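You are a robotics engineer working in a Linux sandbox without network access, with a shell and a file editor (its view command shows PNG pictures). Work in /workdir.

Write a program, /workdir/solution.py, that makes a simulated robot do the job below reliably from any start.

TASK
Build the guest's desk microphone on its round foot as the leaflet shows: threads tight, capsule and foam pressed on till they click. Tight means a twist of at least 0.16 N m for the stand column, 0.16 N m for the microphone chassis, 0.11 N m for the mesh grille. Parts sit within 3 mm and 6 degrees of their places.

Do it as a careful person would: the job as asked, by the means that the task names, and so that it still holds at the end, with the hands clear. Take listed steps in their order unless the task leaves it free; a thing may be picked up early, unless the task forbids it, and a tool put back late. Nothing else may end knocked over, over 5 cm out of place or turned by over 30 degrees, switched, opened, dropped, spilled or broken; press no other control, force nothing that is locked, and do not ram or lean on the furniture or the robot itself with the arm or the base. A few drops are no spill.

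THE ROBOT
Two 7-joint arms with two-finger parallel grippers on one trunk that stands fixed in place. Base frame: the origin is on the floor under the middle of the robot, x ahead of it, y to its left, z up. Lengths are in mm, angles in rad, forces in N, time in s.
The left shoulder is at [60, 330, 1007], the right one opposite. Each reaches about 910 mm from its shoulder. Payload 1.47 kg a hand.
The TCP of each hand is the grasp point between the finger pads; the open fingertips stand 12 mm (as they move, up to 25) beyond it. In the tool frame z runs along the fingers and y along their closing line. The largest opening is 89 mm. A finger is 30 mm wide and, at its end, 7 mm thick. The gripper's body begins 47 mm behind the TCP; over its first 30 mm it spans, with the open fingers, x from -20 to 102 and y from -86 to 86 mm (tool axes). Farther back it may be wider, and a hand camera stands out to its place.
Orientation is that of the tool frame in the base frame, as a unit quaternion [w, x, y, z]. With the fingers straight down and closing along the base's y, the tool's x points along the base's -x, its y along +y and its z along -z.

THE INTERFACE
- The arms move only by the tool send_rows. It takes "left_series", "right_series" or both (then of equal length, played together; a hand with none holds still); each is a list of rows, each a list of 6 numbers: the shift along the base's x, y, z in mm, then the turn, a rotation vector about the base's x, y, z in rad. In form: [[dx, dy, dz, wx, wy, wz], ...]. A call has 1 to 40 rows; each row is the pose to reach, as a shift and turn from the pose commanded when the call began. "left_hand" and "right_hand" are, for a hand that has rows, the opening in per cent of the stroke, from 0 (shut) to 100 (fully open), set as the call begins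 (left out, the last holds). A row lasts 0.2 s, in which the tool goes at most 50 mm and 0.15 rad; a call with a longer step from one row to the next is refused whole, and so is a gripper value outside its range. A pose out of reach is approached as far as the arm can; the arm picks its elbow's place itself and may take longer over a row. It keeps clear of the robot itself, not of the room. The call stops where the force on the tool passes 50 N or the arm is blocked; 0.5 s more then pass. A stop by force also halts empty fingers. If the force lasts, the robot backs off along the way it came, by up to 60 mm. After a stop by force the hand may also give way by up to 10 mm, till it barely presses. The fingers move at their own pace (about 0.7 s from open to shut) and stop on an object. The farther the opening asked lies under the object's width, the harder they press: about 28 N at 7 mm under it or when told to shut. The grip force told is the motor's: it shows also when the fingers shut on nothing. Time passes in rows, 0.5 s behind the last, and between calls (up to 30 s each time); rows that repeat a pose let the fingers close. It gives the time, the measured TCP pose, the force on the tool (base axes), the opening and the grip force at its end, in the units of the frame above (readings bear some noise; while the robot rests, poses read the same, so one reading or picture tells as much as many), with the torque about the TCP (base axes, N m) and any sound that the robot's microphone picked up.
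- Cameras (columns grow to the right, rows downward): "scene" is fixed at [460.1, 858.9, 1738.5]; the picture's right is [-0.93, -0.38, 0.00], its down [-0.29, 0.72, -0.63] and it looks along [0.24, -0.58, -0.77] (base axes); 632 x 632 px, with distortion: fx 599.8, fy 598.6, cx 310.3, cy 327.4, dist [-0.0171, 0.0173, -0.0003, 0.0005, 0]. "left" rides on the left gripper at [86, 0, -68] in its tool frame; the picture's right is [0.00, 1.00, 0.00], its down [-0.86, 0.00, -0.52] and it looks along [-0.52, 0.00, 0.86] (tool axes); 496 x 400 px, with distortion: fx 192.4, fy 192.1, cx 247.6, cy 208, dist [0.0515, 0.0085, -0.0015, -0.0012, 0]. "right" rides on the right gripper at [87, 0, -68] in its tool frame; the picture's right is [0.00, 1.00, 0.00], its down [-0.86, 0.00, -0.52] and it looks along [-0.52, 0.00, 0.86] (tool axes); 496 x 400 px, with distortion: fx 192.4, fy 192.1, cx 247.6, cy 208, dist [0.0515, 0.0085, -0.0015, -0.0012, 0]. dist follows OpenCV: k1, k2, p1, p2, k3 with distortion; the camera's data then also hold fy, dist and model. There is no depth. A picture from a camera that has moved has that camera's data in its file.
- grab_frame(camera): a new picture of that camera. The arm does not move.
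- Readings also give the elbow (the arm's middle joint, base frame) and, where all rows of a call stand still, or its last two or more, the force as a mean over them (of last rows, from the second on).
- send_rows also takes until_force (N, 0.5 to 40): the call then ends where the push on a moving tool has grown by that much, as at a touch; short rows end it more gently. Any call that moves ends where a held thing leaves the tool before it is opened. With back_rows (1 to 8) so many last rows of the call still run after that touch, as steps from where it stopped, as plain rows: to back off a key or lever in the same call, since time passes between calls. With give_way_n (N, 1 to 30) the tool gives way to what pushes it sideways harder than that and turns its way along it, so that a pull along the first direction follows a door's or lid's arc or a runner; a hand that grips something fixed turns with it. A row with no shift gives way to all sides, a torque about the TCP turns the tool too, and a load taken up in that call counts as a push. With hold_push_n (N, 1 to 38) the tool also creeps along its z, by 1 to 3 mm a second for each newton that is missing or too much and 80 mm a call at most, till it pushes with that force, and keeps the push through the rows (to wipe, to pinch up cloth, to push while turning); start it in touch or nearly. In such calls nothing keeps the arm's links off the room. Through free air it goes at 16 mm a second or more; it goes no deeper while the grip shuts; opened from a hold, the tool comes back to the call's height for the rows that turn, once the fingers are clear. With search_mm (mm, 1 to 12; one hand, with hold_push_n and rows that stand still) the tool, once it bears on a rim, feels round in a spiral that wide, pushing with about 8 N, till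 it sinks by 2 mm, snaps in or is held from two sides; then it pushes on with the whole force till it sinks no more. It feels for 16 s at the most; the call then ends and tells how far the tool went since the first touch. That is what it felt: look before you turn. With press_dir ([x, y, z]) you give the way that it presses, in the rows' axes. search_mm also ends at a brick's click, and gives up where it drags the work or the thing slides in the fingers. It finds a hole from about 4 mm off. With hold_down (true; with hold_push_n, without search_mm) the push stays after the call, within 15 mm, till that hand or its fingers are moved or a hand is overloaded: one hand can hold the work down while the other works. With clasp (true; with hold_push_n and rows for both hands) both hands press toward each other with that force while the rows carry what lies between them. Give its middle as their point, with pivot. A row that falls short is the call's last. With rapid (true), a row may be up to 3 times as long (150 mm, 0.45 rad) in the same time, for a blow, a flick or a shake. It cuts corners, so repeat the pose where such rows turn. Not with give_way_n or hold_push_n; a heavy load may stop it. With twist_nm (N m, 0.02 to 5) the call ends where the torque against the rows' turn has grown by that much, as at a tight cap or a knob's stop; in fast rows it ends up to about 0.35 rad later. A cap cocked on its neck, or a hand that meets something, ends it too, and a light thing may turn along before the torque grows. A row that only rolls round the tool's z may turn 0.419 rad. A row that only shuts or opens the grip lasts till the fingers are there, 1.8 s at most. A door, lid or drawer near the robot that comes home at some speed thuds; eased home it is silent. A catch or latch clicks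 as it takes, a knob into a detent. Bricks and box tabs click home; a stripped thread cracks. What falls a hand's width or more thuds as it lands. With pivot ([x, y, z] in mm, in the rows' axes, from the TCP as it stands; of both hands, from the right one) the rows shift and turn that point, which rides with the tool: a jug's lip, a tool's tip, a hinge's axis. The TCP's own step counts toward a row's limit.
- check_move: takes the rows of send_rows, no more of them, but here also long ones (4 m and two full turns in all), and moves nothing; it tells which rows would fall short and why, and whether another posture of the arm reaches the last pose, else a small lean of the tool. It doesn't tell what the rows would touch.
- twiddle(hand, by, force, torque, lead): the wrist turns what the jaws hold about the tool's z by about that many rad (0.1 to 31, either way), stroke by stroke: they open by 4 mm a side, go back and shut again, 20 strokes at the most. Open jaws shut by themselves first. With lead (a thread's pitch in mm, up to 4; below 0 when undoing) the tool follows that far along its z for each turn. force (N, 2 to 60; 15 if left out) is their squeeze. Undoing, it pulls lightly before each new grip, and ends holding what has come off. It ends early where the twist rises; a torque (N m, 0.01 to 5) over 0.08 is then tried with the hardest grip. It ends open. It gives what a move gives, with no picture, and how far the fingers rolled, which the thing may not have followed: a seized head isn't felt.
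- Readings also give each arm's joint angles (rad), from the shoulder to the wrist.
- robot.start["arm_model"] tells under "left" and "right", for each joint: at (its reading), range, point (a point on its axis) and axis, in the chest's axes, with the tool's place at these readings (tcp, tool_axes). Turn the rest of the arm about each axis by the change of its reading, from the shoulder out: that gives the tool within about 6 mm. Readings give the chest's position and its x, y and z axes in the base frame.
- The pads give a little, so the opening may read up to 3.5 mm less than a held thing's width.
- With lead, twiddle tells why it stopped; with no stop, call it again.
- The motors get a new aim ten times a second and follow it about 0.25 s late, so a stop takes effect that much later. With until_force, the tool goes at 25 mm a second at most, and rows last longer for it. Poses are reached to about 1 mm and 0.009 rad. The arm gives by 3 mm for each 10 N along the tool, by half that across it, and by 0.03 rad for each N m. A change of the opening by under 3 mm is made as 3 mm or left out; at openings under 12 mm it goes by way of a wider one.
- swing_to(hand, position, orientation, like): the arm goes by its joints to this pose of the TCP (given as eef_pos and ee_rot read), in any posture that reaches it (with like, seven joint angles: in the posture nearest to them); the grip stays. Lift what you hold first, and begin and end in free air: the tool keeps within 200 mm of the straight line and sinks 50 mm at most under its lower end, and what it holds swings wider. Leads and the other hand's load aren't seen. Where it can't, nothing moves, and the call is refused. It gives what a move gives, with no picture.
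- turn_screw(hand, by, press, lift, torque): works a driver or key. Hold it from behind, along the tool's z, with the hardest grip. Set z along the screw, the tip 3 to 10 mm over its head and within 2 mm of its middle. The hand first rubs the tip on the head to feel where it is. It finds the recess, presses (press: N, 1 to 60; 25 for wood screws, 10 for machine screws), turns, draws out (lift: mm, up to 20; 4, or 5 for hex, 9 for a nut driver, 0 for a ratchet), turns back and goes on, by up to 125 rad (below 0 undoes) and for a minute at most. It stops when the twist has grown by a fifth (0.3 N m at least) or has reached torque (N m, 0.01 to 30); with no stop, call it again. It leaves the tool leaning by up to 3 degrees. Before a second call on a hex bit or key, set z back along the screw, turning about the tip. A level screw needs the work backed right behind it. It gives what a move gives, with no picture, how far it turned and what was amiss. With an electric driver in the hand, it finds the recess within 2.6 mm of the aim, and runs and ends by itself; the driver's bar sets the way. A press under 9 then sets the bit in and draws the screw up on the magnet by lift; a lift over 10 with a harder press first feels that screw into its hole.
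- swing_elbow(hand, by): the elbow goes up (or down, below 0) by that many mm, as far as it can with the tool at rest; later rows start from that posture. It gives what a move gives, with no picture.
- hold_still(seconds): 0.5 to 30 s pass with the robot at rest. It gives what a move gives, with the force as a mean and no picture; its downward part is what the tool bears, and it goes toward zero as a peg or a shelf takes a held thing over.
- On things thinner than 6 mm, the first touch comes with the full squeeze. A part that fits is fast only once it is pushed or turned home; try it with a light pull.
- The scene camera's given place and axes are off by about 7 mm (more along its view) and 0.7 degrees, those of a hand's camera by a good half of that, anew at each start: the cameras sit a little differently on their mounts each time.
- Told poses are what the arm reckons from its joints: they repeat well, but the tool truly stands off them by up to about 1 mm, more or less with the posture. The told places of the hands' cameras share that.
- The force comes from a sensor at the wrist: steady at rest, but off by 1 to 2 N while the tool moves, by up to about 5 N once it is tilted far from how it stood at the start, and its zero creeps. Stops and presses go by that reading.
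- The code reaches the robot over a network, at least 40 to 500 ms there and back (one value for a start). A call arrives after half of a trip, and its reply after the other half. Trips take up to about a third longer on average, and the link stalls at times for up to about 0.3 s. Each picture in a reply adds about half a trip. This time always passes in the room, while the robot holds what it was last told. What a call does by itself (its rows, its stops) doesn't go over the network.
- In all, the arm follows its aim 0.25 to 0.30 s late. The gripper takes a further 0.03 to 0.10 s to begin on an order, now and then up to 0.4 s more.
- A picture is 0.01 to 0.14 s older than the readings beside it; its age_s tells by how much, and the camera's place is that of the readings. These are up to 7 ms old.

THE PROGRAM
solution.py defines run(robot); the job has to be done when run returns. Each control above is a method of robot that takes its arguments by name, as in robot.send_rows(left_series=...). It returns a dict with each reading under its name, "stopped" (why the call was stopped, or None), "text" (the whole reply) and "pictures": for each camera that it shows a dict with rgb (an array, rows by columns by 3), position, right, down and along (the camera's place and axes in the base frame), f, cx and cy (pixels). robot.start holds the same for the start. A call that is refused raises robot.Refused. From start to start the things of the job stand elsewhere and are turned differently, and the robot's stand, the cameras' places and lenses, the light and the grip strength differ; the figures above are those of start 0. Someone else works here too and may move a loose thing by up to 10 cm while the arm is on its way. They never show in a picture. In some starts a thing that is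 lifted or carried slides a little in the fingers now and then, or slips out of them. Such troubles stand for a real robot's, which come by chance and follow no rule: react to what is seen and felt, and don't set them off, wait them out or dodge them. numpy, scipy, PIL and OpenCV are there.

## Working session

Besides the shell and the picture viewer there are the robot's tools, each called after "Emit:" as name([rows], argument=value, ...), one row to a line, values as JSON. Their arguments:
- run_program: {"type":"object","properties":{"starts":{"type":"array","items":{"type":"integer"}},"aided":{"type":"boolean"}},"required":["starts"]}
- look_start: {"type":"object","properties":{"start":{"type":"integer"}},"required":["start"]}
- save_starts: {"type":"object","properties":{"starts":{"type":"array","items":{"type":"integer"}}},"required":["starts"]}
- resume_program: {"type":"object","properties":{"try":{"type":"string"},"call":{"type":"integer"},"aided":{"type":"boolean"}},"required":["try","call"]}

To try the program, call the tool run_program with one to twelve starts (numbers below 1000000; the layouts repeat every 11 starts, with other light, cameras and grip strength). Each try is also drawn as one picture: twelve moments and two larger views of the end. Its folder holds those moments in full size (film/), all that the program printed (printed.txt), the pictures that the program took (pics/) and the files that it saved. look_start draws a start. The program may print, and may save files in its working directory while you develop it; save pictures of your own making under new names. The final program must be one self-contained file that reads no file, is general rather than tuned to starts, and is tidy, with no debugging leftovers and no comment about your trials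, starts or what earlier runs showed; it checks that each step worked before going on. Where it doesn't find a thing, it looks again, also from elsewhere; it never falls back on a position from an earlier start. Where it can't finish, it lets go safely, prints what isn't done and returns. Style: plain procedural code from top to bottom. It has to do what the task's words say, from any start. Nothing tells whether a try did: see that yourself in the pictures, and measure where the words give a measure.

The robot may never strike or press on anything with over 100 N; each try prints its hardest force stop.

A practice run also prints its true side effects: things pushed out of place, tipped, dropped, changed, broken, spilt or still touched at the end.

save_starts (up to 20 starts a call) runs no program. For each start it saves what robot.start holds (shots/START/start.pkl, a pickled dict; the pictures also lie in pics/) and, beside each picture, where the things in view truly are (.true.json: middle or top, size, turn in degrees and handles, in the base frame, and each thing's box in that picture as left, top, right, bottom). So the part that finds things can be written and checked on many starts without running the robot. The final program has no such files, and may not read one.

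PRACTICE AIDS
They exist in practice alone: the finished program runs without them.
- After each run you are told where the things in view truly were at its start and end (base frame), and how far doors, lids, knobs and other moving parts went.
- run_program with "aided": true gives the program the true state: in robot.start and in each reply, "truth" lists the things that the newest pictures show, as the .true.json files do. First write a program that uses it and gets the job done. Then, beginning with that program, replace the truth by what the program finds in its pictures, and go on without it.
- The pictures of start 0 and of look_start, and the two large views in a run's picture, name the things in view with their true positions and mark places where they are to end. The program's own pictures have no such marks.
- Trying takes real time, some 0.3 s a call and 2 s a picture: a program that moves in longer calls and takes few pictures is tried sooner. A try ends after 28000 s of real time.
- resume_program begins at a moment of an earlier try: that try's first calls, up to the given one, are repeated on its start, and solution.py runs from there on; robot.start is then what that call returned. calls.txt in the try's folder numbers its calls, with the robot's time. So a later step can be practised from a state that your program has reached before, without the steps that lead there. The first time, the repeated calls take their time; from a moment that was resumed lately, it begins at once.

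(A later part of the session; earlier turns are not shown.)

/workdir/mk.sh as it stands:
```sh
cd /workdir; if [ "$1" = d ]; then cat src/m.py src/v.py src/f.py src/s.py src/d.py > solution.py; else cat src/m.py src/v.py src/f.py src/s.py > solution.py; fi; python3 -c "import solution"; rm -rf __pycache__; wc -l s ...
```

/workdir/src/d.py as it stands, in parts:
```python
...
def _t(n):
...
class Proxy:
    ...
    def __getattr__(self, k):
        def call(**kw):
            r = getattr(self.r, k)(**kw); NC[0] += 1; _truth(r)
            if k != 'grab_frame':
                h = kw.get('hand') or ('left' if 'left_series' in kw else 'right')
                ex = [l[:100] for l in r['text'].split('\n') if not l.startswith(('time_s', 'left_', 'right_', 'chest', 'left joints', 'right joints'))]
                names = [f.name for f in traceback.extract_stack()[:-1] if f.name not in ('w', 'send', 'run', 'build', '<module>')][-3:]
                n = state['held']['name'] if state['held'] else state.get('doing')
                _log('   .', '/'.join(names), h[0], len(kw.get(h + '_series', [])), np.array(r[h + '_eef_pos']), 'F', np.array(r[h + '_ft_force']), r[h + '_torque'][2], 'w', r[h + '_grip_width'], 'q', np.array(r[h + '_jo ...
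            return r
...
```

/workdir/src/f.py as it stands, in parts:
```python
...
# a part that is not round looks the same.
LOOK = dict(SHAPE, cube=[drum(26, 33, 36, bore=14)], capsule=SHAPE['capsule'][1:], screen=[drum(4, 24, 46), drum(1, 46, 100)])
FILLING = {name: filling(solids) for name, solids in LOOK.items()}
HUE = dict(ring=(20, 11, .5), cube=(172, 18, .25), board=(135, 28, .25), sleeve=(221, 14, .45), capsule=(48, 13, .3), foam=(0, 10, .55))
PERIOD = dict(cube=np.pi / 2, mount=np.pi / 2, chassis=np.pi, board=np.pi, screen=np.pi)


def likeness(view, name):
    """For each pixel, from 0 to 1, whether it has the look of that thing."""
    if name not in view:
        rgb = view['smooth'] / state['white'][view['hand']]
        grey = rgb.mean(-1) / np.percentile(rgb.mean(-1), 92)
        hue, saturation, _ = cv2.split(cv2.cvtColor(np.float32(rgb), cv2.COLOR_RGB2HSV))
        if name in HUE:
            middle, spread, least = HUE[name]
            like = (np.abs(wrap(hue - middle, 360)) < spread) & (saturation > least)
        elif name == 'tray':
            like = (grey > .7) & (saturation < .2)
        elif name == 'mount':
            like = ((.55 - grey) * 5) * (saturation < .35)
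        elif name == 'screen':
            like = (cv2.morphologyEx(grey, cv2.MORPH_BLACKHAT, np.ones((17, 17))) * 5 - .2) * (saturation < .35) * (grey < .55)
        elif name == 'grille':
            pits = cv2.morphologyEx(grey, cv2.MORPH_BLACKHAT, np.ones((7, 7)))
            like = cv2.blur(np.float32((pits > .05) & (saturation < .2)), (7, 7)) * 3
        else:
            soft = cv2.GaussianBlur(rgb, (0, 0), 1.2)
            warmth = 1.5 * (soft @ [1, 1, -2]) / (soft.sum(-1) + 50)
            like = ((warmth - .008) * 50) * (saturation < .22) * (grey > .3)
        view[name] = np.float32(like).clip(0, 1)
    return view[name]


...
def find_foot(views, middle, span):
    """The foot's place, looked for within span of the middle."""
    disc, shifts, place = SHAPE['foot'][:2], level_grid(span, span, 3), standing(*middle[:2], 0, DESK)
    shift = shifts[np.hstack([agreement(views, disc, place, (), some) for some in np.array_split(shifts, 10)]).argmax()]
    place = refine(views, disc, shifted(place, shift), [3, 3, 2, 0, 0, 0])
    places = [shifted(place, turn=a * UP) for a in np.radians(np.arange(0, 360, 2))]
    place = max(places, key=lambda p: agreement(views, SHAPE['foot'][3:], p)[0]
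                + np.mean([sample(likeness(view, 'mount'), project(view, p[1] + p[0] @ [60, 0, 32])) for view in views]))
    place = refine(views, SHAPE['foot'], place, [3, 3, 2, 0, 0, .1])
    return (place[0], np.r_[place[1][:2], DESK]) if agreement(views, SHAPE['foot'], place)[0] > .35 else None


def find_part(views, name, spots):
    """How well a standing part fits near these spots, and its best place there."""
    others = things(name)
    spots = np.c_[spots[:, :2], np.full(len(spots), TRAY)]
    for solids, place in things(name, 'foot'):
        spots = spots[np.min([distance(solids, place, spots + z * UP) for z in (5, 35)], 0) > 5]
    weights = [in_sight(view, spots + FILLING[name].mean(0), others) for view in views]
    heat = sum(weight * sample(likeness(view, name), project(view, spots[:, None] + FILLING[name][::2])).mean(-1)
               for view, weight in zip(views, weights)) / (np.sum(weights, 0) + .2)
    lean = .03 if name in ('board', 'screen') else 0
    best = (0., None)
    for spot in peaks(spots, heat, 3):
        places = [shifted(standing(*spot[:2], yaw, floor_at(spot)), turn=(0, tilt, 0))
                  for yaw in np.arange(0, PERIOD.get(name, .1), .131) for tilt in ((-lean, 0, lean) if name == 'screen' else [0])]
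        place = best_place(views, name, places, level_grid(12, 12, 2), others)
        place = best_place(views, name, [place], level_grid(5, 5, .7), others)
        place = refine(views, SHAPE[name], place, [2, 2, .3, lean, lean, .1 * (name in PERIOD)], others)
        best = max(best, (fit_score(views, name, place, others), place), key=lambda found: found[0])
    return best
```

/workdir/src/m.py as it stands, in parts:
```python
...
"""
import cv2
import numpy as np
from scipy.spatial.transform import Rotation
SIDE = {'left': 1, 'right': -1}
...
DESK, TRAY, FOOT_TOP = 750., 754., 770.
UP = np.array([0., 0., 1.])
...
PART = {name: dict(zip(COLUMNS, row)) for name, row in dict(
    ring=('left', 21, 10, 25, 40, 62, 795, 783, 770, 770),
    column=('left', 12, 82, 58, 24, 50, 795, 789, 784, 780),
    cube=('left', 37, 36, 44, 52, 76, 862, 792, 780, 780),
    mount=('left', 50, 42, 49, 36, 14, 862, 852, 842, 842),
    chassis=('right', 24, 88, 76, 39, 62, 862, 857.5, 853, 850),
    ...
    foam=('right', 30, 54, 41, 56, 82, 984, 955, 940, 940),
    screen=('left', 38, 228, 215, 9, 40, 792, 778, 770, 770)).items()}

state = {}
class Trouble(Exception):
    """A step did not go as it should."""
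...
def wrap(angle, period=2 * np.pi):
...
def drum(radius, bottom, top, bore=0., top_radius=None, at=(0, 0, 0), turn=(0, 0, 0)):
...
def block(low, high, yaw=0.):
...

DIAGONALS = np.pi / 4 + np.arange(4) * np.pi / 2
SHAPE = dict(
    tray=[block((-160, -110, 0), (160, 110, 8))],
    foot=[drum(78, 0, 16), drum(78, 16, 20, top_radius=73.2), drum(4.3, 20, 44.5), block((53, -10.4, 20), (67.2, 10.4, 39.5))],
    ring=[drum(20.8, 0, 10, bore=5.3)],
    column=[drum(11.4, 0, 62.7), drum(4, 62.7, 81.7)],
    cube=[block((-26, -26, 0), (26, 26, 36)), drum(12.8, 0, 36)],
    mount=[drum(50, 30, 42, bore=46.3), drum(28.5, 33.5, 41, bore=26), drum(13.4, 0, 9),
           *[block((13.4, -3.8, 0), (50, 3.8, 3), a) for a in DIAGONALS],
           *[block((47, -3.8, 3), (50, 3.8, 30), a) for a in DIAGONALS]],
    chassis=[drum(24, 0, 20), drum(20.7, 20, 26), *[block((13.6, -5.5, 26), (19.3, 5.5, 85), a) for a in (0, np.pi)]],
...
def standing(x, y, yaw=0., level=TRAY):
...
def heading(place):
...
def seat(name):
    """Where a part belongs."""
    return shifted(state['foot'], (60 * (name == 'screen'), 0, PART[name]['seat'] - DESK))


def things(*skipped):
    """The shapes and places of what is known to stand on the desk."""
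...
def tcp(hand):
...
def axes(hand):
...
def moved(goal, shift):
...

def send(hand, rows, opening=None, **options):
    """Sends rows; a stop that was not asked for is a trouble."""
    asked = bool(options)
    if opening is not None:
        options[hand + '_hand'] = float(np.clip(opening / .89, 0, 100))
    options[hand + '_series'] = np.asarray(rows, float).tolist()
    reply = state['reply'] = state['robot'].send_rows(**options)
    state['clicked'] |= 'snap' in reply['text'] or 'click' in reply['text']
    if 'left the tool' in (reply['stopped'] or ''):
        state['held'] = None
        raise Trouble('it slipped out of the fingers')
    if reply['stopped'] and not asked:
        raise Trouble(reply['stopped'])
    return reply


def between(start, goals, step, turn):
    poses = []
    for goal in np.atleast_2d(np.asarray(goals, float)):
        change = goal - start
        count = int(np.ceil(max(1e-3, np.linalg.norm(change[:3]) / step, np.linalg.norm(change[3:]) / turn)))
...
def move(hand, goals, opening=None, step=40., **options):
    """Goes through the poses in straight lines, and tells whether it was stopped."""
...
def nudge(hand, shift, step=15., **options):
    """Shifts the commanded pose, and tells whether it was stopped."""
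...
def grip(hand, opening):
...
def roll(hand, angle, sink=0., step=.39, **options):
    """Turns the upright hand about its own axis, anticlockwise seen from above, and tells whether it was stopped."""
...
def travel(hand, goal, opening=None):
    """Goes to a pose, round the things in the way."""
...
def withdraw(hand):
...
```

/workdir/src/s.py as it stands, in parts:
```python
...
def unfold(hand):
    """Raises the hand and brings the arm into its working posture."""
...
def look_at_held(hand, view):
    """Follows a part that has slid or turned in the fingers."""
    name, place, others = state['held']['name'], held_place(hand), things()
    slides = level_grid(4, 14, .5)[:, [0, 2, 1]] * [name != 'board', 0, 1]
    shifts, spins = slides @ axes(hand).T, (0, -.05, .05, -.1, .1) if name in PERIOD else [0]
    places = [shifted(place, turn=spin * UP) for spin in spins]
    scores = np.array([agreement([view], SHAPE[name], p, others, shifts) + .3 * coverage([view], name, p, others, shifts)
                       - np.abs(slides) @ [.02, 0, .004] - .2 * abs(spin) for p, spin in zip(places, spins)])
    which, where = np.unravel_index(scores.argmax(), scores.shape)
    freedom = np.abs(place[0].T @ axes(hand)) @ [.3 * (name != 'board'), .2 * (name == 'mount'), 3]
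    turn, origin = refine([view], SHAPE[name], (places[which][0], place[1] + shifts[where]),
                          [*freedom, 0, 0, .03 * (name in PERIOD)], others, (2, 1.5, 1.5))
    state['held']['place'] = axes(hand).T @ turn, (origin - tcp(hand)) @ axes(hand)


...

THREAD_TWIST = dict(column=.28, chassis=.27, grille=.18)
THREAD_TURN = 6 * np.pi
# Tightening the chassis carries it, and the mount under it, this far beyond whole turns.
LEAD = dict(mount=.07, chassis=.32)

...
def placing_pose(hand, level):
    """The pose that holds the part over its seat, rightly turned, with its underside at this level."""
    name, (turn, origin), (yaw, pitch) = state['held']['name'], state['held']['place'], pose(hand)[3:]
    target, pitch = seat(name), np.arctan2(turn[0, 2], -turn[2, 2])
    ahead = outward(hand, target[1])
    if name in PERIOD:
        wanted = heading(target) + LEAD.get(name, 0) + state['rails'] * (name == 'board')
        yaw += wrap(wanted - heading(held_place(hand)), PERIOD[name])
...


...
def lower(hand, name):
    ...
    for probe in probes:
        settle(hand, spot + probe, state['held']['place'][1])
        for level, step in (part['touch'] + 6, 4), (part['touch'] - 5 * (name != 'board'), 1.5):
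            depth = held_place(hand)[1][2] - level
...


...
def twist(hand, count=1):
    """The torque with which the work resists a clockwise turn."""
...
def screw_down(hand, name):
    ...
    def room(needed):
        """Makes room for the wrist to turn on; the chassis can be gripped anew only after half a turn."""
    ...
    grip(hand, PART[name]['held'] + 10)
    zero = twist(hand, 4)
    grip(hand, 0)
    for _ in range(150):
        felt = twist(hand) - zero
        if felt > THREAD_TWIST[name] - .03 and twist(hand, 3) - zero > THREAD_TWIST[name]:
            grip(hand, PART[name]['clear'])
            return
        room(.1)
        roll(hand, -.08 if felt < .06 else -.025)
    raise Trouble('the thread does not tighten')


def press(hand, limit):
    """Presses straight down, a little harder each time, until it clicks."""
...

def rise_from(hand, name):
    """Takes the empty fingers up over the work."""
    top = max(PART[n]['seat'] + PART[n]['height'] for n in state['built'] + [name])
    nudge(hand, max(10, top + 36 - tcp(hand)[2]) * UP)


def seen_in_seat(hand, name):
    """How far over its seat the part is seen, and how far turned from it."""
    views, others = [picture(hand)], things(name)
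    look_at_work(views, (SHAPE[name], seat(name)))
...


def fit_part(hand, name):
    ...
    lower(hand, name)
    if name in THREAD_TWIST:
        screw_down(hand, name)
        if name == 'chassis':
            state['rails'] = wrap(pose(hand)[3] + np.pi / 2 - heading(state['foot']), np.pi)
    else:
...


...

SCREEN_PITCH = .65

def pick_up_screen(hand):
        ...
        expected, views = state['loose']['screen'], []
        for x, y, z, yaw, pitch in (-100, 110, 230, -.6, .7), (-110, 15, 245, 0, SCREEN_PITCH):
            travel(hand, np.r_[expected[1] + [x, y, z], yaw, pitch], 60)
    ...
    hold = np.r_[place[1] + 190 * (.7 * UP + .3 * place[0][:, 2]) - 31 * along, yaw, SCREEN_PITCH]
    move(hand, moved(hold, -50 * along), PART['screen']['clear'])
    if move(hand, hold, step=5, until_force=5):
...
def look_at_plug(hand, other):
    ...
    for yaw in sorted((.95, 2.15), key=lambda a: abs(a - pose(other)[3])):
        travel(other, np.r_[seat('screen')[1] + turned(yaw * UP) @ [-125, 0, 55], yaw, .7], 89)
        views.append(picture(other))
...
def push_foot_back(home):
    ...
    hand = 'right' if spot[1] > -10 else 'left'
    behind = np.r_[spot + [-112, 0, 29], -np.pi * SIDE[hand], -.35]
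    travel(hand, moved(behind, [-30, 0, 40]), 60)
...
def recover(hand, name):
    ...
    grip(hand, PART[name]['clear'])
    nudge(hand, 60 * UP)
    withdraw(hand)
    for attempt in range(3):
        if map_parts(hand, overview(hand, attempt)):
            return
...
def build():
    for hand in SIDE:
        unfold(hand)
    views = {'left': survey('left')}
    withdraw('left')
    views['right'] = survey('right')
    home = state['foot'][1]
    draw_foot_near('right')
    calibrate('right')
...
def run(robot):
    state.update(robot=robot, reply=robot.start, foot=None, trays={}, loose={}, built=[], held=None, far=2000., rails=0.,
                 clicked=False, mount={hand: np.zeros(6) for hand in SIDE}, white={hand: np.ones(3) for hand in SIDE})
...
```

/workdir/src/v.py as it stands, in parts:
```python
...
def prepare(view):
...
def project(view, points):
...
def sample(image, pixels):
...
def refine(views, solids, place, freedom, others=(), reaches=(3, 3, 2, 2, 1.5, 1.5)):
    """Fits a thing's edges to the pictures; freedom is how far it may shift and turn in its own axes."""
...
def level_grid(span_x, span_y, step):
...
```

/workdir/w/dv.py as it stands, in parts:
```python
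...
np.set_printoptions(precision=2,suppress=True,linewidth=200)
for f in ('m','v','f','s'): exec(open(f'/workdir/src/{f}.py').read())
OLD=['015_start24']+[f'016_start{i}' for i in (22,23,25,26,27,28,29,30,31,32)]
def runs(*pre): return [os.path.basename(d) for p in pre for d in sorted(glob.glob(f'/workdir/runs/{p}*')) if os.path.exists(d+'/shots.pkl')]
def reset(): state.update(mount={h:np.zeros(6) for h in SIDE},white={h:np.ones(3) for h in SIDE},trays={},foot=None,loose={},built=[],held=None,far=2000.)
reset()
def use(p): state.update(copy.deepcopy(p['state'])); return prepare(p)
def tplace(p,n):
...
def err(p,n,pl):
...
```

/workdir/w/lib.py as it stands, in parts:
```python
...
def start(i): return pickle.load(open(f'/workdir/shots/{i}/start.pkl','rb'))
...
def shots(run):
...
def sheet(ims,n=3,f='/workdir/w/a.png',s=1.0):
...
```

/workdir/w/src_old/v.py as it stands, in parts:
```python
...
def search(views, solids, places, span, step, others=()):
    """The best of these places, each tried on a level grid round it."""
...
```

View /workdir/w/a.png

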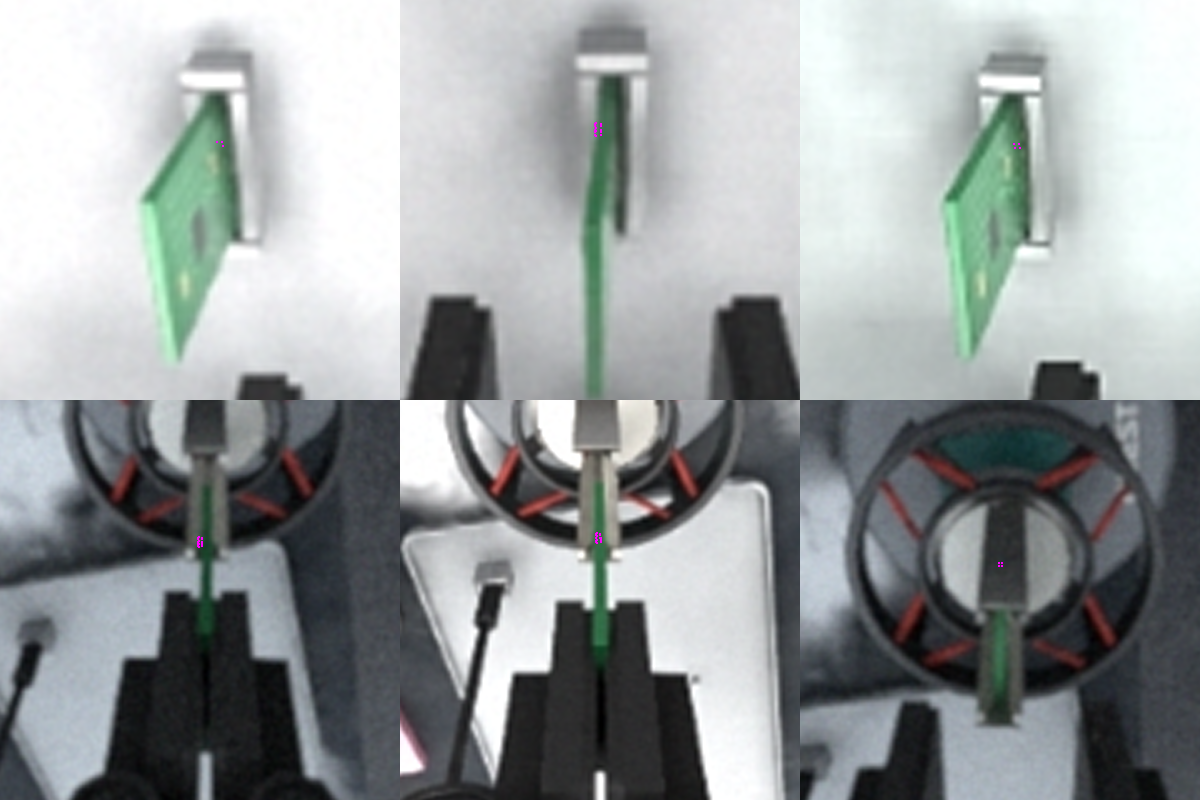

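```bash
cd /workdir; cp -r src src_v1; cat > w/ed.py <<'E'
def ed(f,*pairs):
    f='/workdir/src/'+f+'.py'; s=open(f).read()
    for a,b in zip(pairs[::2],pairs[1::2]):
        assert s.count(a)==1,(s.count(a),a)
        s=s.replace(a,b)
    open(f,'w').write(s)
def fn(f,name,new):
    import re
    f='/workdir/src/'+f+'.py'; s=open(f).read()
    m=re.search(r'^def %s\(.*?(?=^\n\n\S|\Z)'%name,s,re.S|re.M); assert m,name
    open(f,'w').write(s[:m.start()]+(new.strip('\n')+'\n'+s[m.end():] if new else s[m.end()+2:]))
E
cd w; cat > t6.py <<'E'
from dv import *
T=shots('017_start27'); S=shots('017_start24')
ims=[]
for p in T[33],T[34],S[32],T[36],T[40]:
    p=use(p); pl=tplace(p,'mount'); g=level_grid(60,60,.4); n=int(len(g)**.5)
    pl=refine([p],SHAPE['mount'],pl,[2,2,0,0,0,.05])
    for z in (37,): ims.append(np.uint8(sample(p['smooth'],project(p,(g+[0,0,z])@pl[0].T+pl[1])).reshape(n,n,3)))
sheet(ims,3)
E
python3 t6.py; grep -h "right hand out of" ../runs/01[78]*/log.txt | cut -c1-250
```

```text
 671   870    . look_at_plug/travel/move r 10 [528.4 -96.9 826.1] F [ 1.  -0.4 -0.3] 0.1 w 88.8 q7 3.06 <screen 68 91 z809 y-90 t0> ['right hand out of reach, approached as far as the arm can: row 1 (row 1: joint 3, 7 at its end (1 is']
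 676   874    . look_at_plug/travel/move r 10 [529.9 -94.2 825.8] F [ 0.7 -0.5 -0.6] 0.12 w 88.8 q7 3.06 <screen 61 77 z808 y-90 t1> ['right hand out of reach, approached as far as the arm can: row 1 (row 1: joint 3, 7 at its end (1 is']
 681   881    . look_at_plug/travel/move r 10 [528.2 -93.9 824.7] F [0.5 0.1 0. ] 0.04 w 88.8 q7 3.06 <screen 36 24 z819 y-90 t8> ['right hand out of reach, approached as far as the arm can: row 1 (row 1: joint 3, 7 at its end (1 is']
 609  1049    . look_at_plug/travel/move r 10 [523.4 -93.  826.1] F [ 1.3 -0.8  0.4] 0.2 w 88.7 q7 3.06 <screen -3 -65 z808 y-94 t0> ['right hand out of reach, approached as far as the arm can: row 1 (row 1: joint 3, 7 at its end (1 is']
 614  1056    . look_at_plug/travel/move r 10 [523.2 -92.7 826.1] F [ 1.1 -1.1  0.7] 0.22 w 88.7 q7 3.06 <screen -2 -61 z805 y-95 t3> ['right hand out of reach, approached as far as the arm can: row 1 (row 1: joint 3, 7 at its end (1 is']
 619  1062    . look_at_plug/travel/move r 9 [524.7 -93.2 826.2] F [ 1. -1.  0.] 0.22 w 88.7 q7 3.07 <screen 2 -58 z796 y-95 t2> ['right hand out of reach, approached as far as the arm can: row 1 (row 1: joint 3, 7 at its end (1 is']
 137   240    . _run_module_as_main/_run_code/move r 9 [ 693.5 -216.2  874.5] F [-0.1 -0.4  0.2] -0.03 w 88.8 q [ 0.2  1.8 -2. ] <screen -1 -66 z804 y-89 t1> ['right hand out of reach, approached as far as the arm can: row 9 (row 9: the arm is stretc
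```

View /workdir/w/a.png

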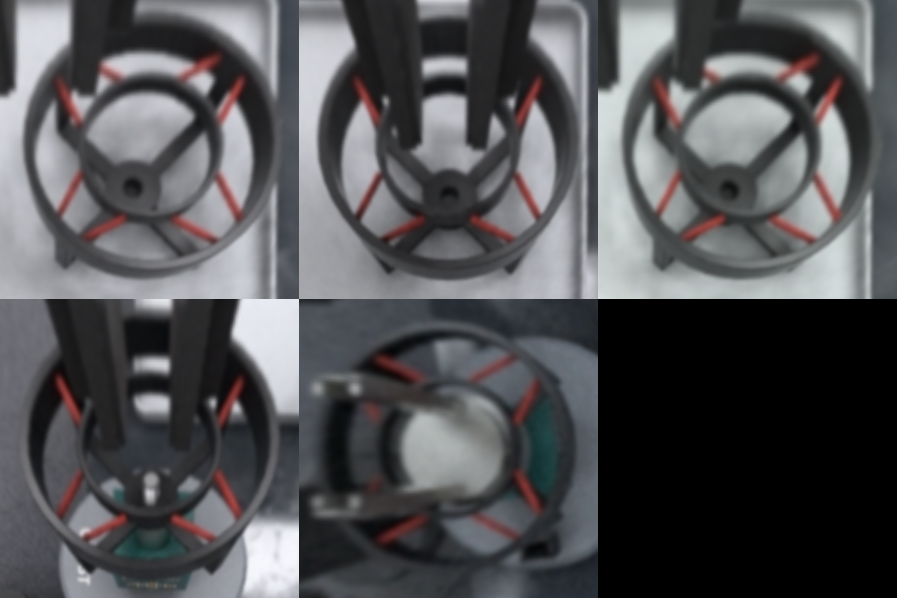

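```bash
cd /workdir/w; cat > e1.py <<'E'
from ed import *
ed('m',
"DIAGONALS = np.pi / 4 + np.arange(4) * np.pi / 2\n",
"QUARTERS = np.arange(4) * np.pi / 2\nCORDS = [block((21, 19 * side, 35.5), (41, 22 * side, 38.5), a + .448 * side) for a in QUARTERS for side in (1, -1)]\n",
"drum(13.4, 0, 9),\n","drum(13.4, 0, 9), *CORDS,\n",
"(50, 3.8, 3), a) for a in DIAGONALS]","(50, 3.8, 3), a) for a in QUARTERS + np.pi / 4]",
"(50, 3.8, 30), a) for a in DIAGONALS]","(50, 3.8, 30), a) for a in QUARTERS + np.pi / 4]",
"PART[name]['seat'] - DESK))\n","PART[name]['seat'] - DESK), state['spin'].get(name, 0) * UP)\n",
"228, 215, 9, 40,","228, 215, 9, 17,")
fn('m','send','''
def send(hand, rows, opening=None, **options):
    """Sends rows; a stop that was not asked for is a trouble."""
    asked = bool(options)
    if opening is not None:
        options[hand + '_hand'] = float(np.clip(opening / .89, 0, 100))
    options[hand + '_series'] = np.asarray(rows, float).tolist()
    reply = state['reply'] = state['robot'].send_rows(**options)
    for sound in re.findall('snap|click|pop', ' '.join(re.findall('heard:.*', reply['text']))):
        state['clicked'] = sound != 'pop'
    if 'left the tool' in (reply['stopped'] or ''):
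        if state['held']:
            state['held'] = None
            raise Trouble('it slipped out of the fingers')
    elif reply['stopped'] and not asked:
        raise Trouble(reply['stopped'])
    if 'out of reach' in reply['text']:
        raise Trouble('the arm fell short of its goal')
    return reply
''')
ed('m',"import cv2\n","import re\n\nimport cv2\n")
ed('f',
"capsule=SHAPE['capsule'][1:], screen=[drum(4, 24, 46), drum(1, 46, 100)])","mount=CORDS, capsule=SHAPE['capsule'][1:],\n            screen=[drum(4, 24, 46), drum(1, 46, 100)])",
"""        elif name == 'mount':
            like = ((.55""","""        elif name == 'mount':
            like = cv2.morphologyEx(rgb @ [2, -1, -1] / (rgb.sum(-1) + 50), cv2.MORPH_TOPHAT, np.ones((11, 11))) * 12 - .3
        elif name == 'socket':
            like = ((.55""",
"likeness(view, 'mount'), project","likeness(view, 'socket'), project",
"    others = things(name)\n","    others = things(name) + [([drum(2000, 0, 15)], standing(0, 0))] * (name == 'board')\n",
"    lean = .03 if name in ('board', 'screen') else 0\n","    lean = np.array(LEAN.get(name, (0, 0, 0)))\n",
"""turn=(0, tilt, 0))
                  for yaw in np.arange(0, PERIOD.get(name, .1), .131) for tilt in ((-lean, 0, lean) if name == 'screen' else [0])]""",
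"""turn=side * lean)
                  for yaw in np.arange(0, PERIOD.get(name, .1), .131) for side in ((-1, 0, 1) if name in LEAN else [0])]""",
"[2, 2, .3, lean, lean,","[2, 2, .3, *(lean[:2] + lean.max()) / 2,",
"board=np.pi, screen=np.pi)\n","board=np.pi, screen=np.pi)\n# The board and the screen lean in the slots that hold them on their trays.\nLEAN = dict(board=(.05, 0, 0), screen=(0, .03, 0))\n")
fn('s','settle','''
def settle(hand, spot, offset=(0, 0, 0), near=.9):
    """Brings a point of the tool over the spot, against the arm's stickiness."""
    for gain in 1, .5, .5:
        error = (spot - tcp(hand) - axes(hand) @ offset) * [1, 1, 0]
        if np.linalg.norm(error) < near:
            break
        nudge(hand, error * gain * (1 - .3 / np.linalg.norm(error)))
''')
fn('s','twist','')
ed('s',
"THREAD_TWIST = dict(column=.28, chassis=.27, grille=.18)","TIGHT = dict(column=.16, chassis=.16, grille=.11)",
"if name in THREAD_TWIST:","if name in TIGHT:",
"LEAD = dict(mount=.07, chassis=.32)","LEAD = dict(mount=.07, chassis=.3)",
"""    zero = twist(hand, 4)
    grip(hand, 0)
    for _ in range(150):
        felt = twist(hand) - zero
        if felt > THREAD_TWIST[name] - .03 and twist(hand, 3) - zero > THREAD_TWIST[name]:
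            grip(hand, PART[name]['clear'])
            return
        room(.1)
        roll(hand, -.08 if felt < .06 else -.025)
""","""    zero = np.mean([send(hand, [np.zeros(6)])[hand + '_torque'][2] for _ in range(6)])
    grip(hand, 0)
    felt = [0.] * 8
    for _ in range(150):
        room(.1)
        roll(hand, -.08 if max(felt[-2:]) < .05 else -.025)
        felt.append(state['reply'][hand + '_torque'][2] - zero)
        if np.mean(felt[-3:]) > TIGHT[name] + .07 or np.mean(felt[-8:]) > TIGHT[name] + .045:
            grip(hand, PART[name]['clear'])
            return
""",
"state['held']['place'][1])\n        for level","state['held']['place'][1], .5)\n        for level",
"(0, -.05, .05, -.1, .1) if name in PERIOD else [0]","(0, -.05, .05, -.1, .1) if name in ('cube', 'mount') else [0]",
"[*freedom, 0, 0, .03 * (name in PERIOD)]","[*freedom, 0, 0, .03 * any(spins)]",
" + LEAD.get(name, 0) + state['rails'] * (name == 'board')"," + LEAD.get(name, 0)",
"state['rails'] = wrap(","state['spin']['chassis'] = state['spin']['board'] = wrap(",
"rails=0.,","spin={},",
"SCREEN_PITCH = .65","SCREEN_PITCH = .45",
"(-100, 110, 230, -.6, .7), (-110, 15, 245, 0, SCREEN_PITCH)","(-100, 110, 230, -.6, .65), (-100, 15, 255, 0, .55)",
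"move(hand, moved(hold, -50 * along), PART['screen']['clear'])","move(hand, moved(hold, -50 * along), 40)",
"[-125, 0, 55], yaw, .7]","[-125, 0, 70], yaw, .7]",
"""    rise_from(hand, name)
    if name in ('capsule', 'foam') and not state['clicked']:
        grip(hand, 12)
        nudge(hand, -25 * UP, 2, until_force=3)
        press(hand, 32)
        rise_from(hand, name)
        if not state['clicked']:
            raise Trouble('it did not click')
""","""    rise_from(hand, name)
    if name in ('capsule', 'foam'):
        press_home(hand, name)
""",
"def seen_in_seat(",'''def press_home(hand, name):
    """Presses on the top of a part that has not clicked yet, or has come out of its click."""
    top = seat(name)[1] + PART[name]['height'] * UP
    for _ in range(2):
        if not state['clicked']:
            travel(hand, np.r_[top + 38 * UP, heading(state['foot']) + np.pi, 0], 12)
            nudge(hand, -28 * UP, 2, until_force=3)
            press(hand, 32)
            rise_from(hand, name)
    if not state['clicked']:
        raise Trouble('the %s did not click' % name)


def seen_in_seat(''',
"""    nudge(hand, 60 * UP)
    withdraw(hand)
""","""    nudge(hand, 60 * UP)
    withdraw(hand)
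    unfold(hand)
""",
"""    for hand in SIDE:
        withdraw(hand)
    if home""","""    withdraw('left')
    press_home('right', 'foam')
    withdraw('right')
    if home""",
"[-112, 0, 29]","[-112, 0, 27.5]")
ed('d',"l[:100]","l[:40] if 'changed by as much' in l else l[:200]",
"_t(n), ex or '')","_t(n), _t('mount') + _t('column') if n == 'chassis' and 'screw_down' in names and len(kw[h + '_series']) == 1 else '', ex or '')",
"'build', '<module>')","'build', '<module>', '_run_code', '_run_module_as_main')")
E
python3 e1.py; cd ..; sh mk.sh d; cd w; sed -i 's/held=None,far=2000.)/held=None,far=2000.,spin={})/' dv.py
cat > t7.py <<'E'
from dv import *
names=sys.argv[1].split(',')
for r in runs(*sys.argv[2:]):
    S=shots(r); L=open(f'/workdir/runs/{r}/log.txt').read()
    done=set()
    for m in re.finditer(r'find (\w+) (\[.*?\]) ',L):
        n,ids=m[1],eval(m[2])
        if n not in names and names!=['all'] or (n,m[2]) in done: continue
        done.add((n,m[2]))
        V=[prepare(S[i]) for i in ids]; p=V[-1]
        if len(ids)>2:
            use([q for q in S if q['tag']=='approach'][0]); t,o=state['trays'][p['hand']]; spots=level_grid(156,106,4)@t.T+o
        else: use(p); spots=level_grid(120,120,3)+state['loose'][n][1]
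        sc,pl=find_part(V,n,spots); print(r,n,ids,'%.2f'%sc,err(p,n,pl))
E
python3 t7.py mount,board,screen 017
```

```text
1215 solution.py
017_start24 mount [0, 1, 2, 3] 0.42 [ 0.43 -0.48 -1.22 -0.22]
017_start24 screen [0, 1, 2, 3] 0.46 [-0.04 -0.09 -0.27  0.11]
017_start24 board [4, 5, 6, 7] 0.21 [ 1.63 -0.36 -0.06  2.12]
017_start24 mount [32] 0.50 [ 0.48  0.36 -0.9   0.15]
017_start24 mount [32, 33] 0.52 [ 0.38  0.57 -0.93  0.34]
017_start24 board [42] 0.35 [ 0.87  0.85 -0.01  0.28]
017_start24 board [42, 43] 0.41 [-0.37 -2.31  0.01 -3.77]
017_start24 screen [66, 67] 0.37 [ 0.54 -0.52 -0.22 -2.41]
017_start27 mount [0, 1, 2, 3] 0.43 [-0.23  0.34 -0.81 -0.27]
017_start27 screen [0, 1, 2, 3] 0.43 [ 0.01 -0.17 -0.24  0.17]
017_start27 board [4, 5, 6, 7] 0.27 [-0.4  -1.2  -0.01 -2.94]
017_start27 mount [33] 0.49 [-0.31 -0.1  -0.52 -0.25]
017_start27 mount [33, 34] 0.53 [-0.44 -0.08 -0.61 -0.47]
017_start27 board [41] 0.47 [-0.49 -0.83 -0.02  1.76]
017_start27 board [41, 42] 0.41 [ 0.48  0.71  0.01 -0.44]
017_start27 screen [61, 62] 0.41 [ 0.09 -0.93  0.14 -0.6 ]
017_start33 mount [0, 1, 2, 3] 0.45 [ 0.28 -0.1  -0.54 -0.19]
017_start33 screen [0, 1, 2, 3] 0.48 [-0.01 -0.15  0.14 -1.03]
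017_start33 board [4, 5, 6, 7] 0.12 [-0.28  0.39  0.01  0.73]
017_start33 mount [31] 0.52 [-0.18 -0.12 -0.67 -0.4 ]
017_start33 mount [31, 32] 0.54 [-0.22 -0.11 -0.66 -0.64]
017_start33 board [41] 0.39 [0.3  1.18 0.   0.37]
017_start33 board [41, 42] 0.48 [ 0.31  1.07  0.09 -0.4 ]
017_start33 screen [64, 65] 0.42 [-0.33  0.01 -0.34 -1.57]
```

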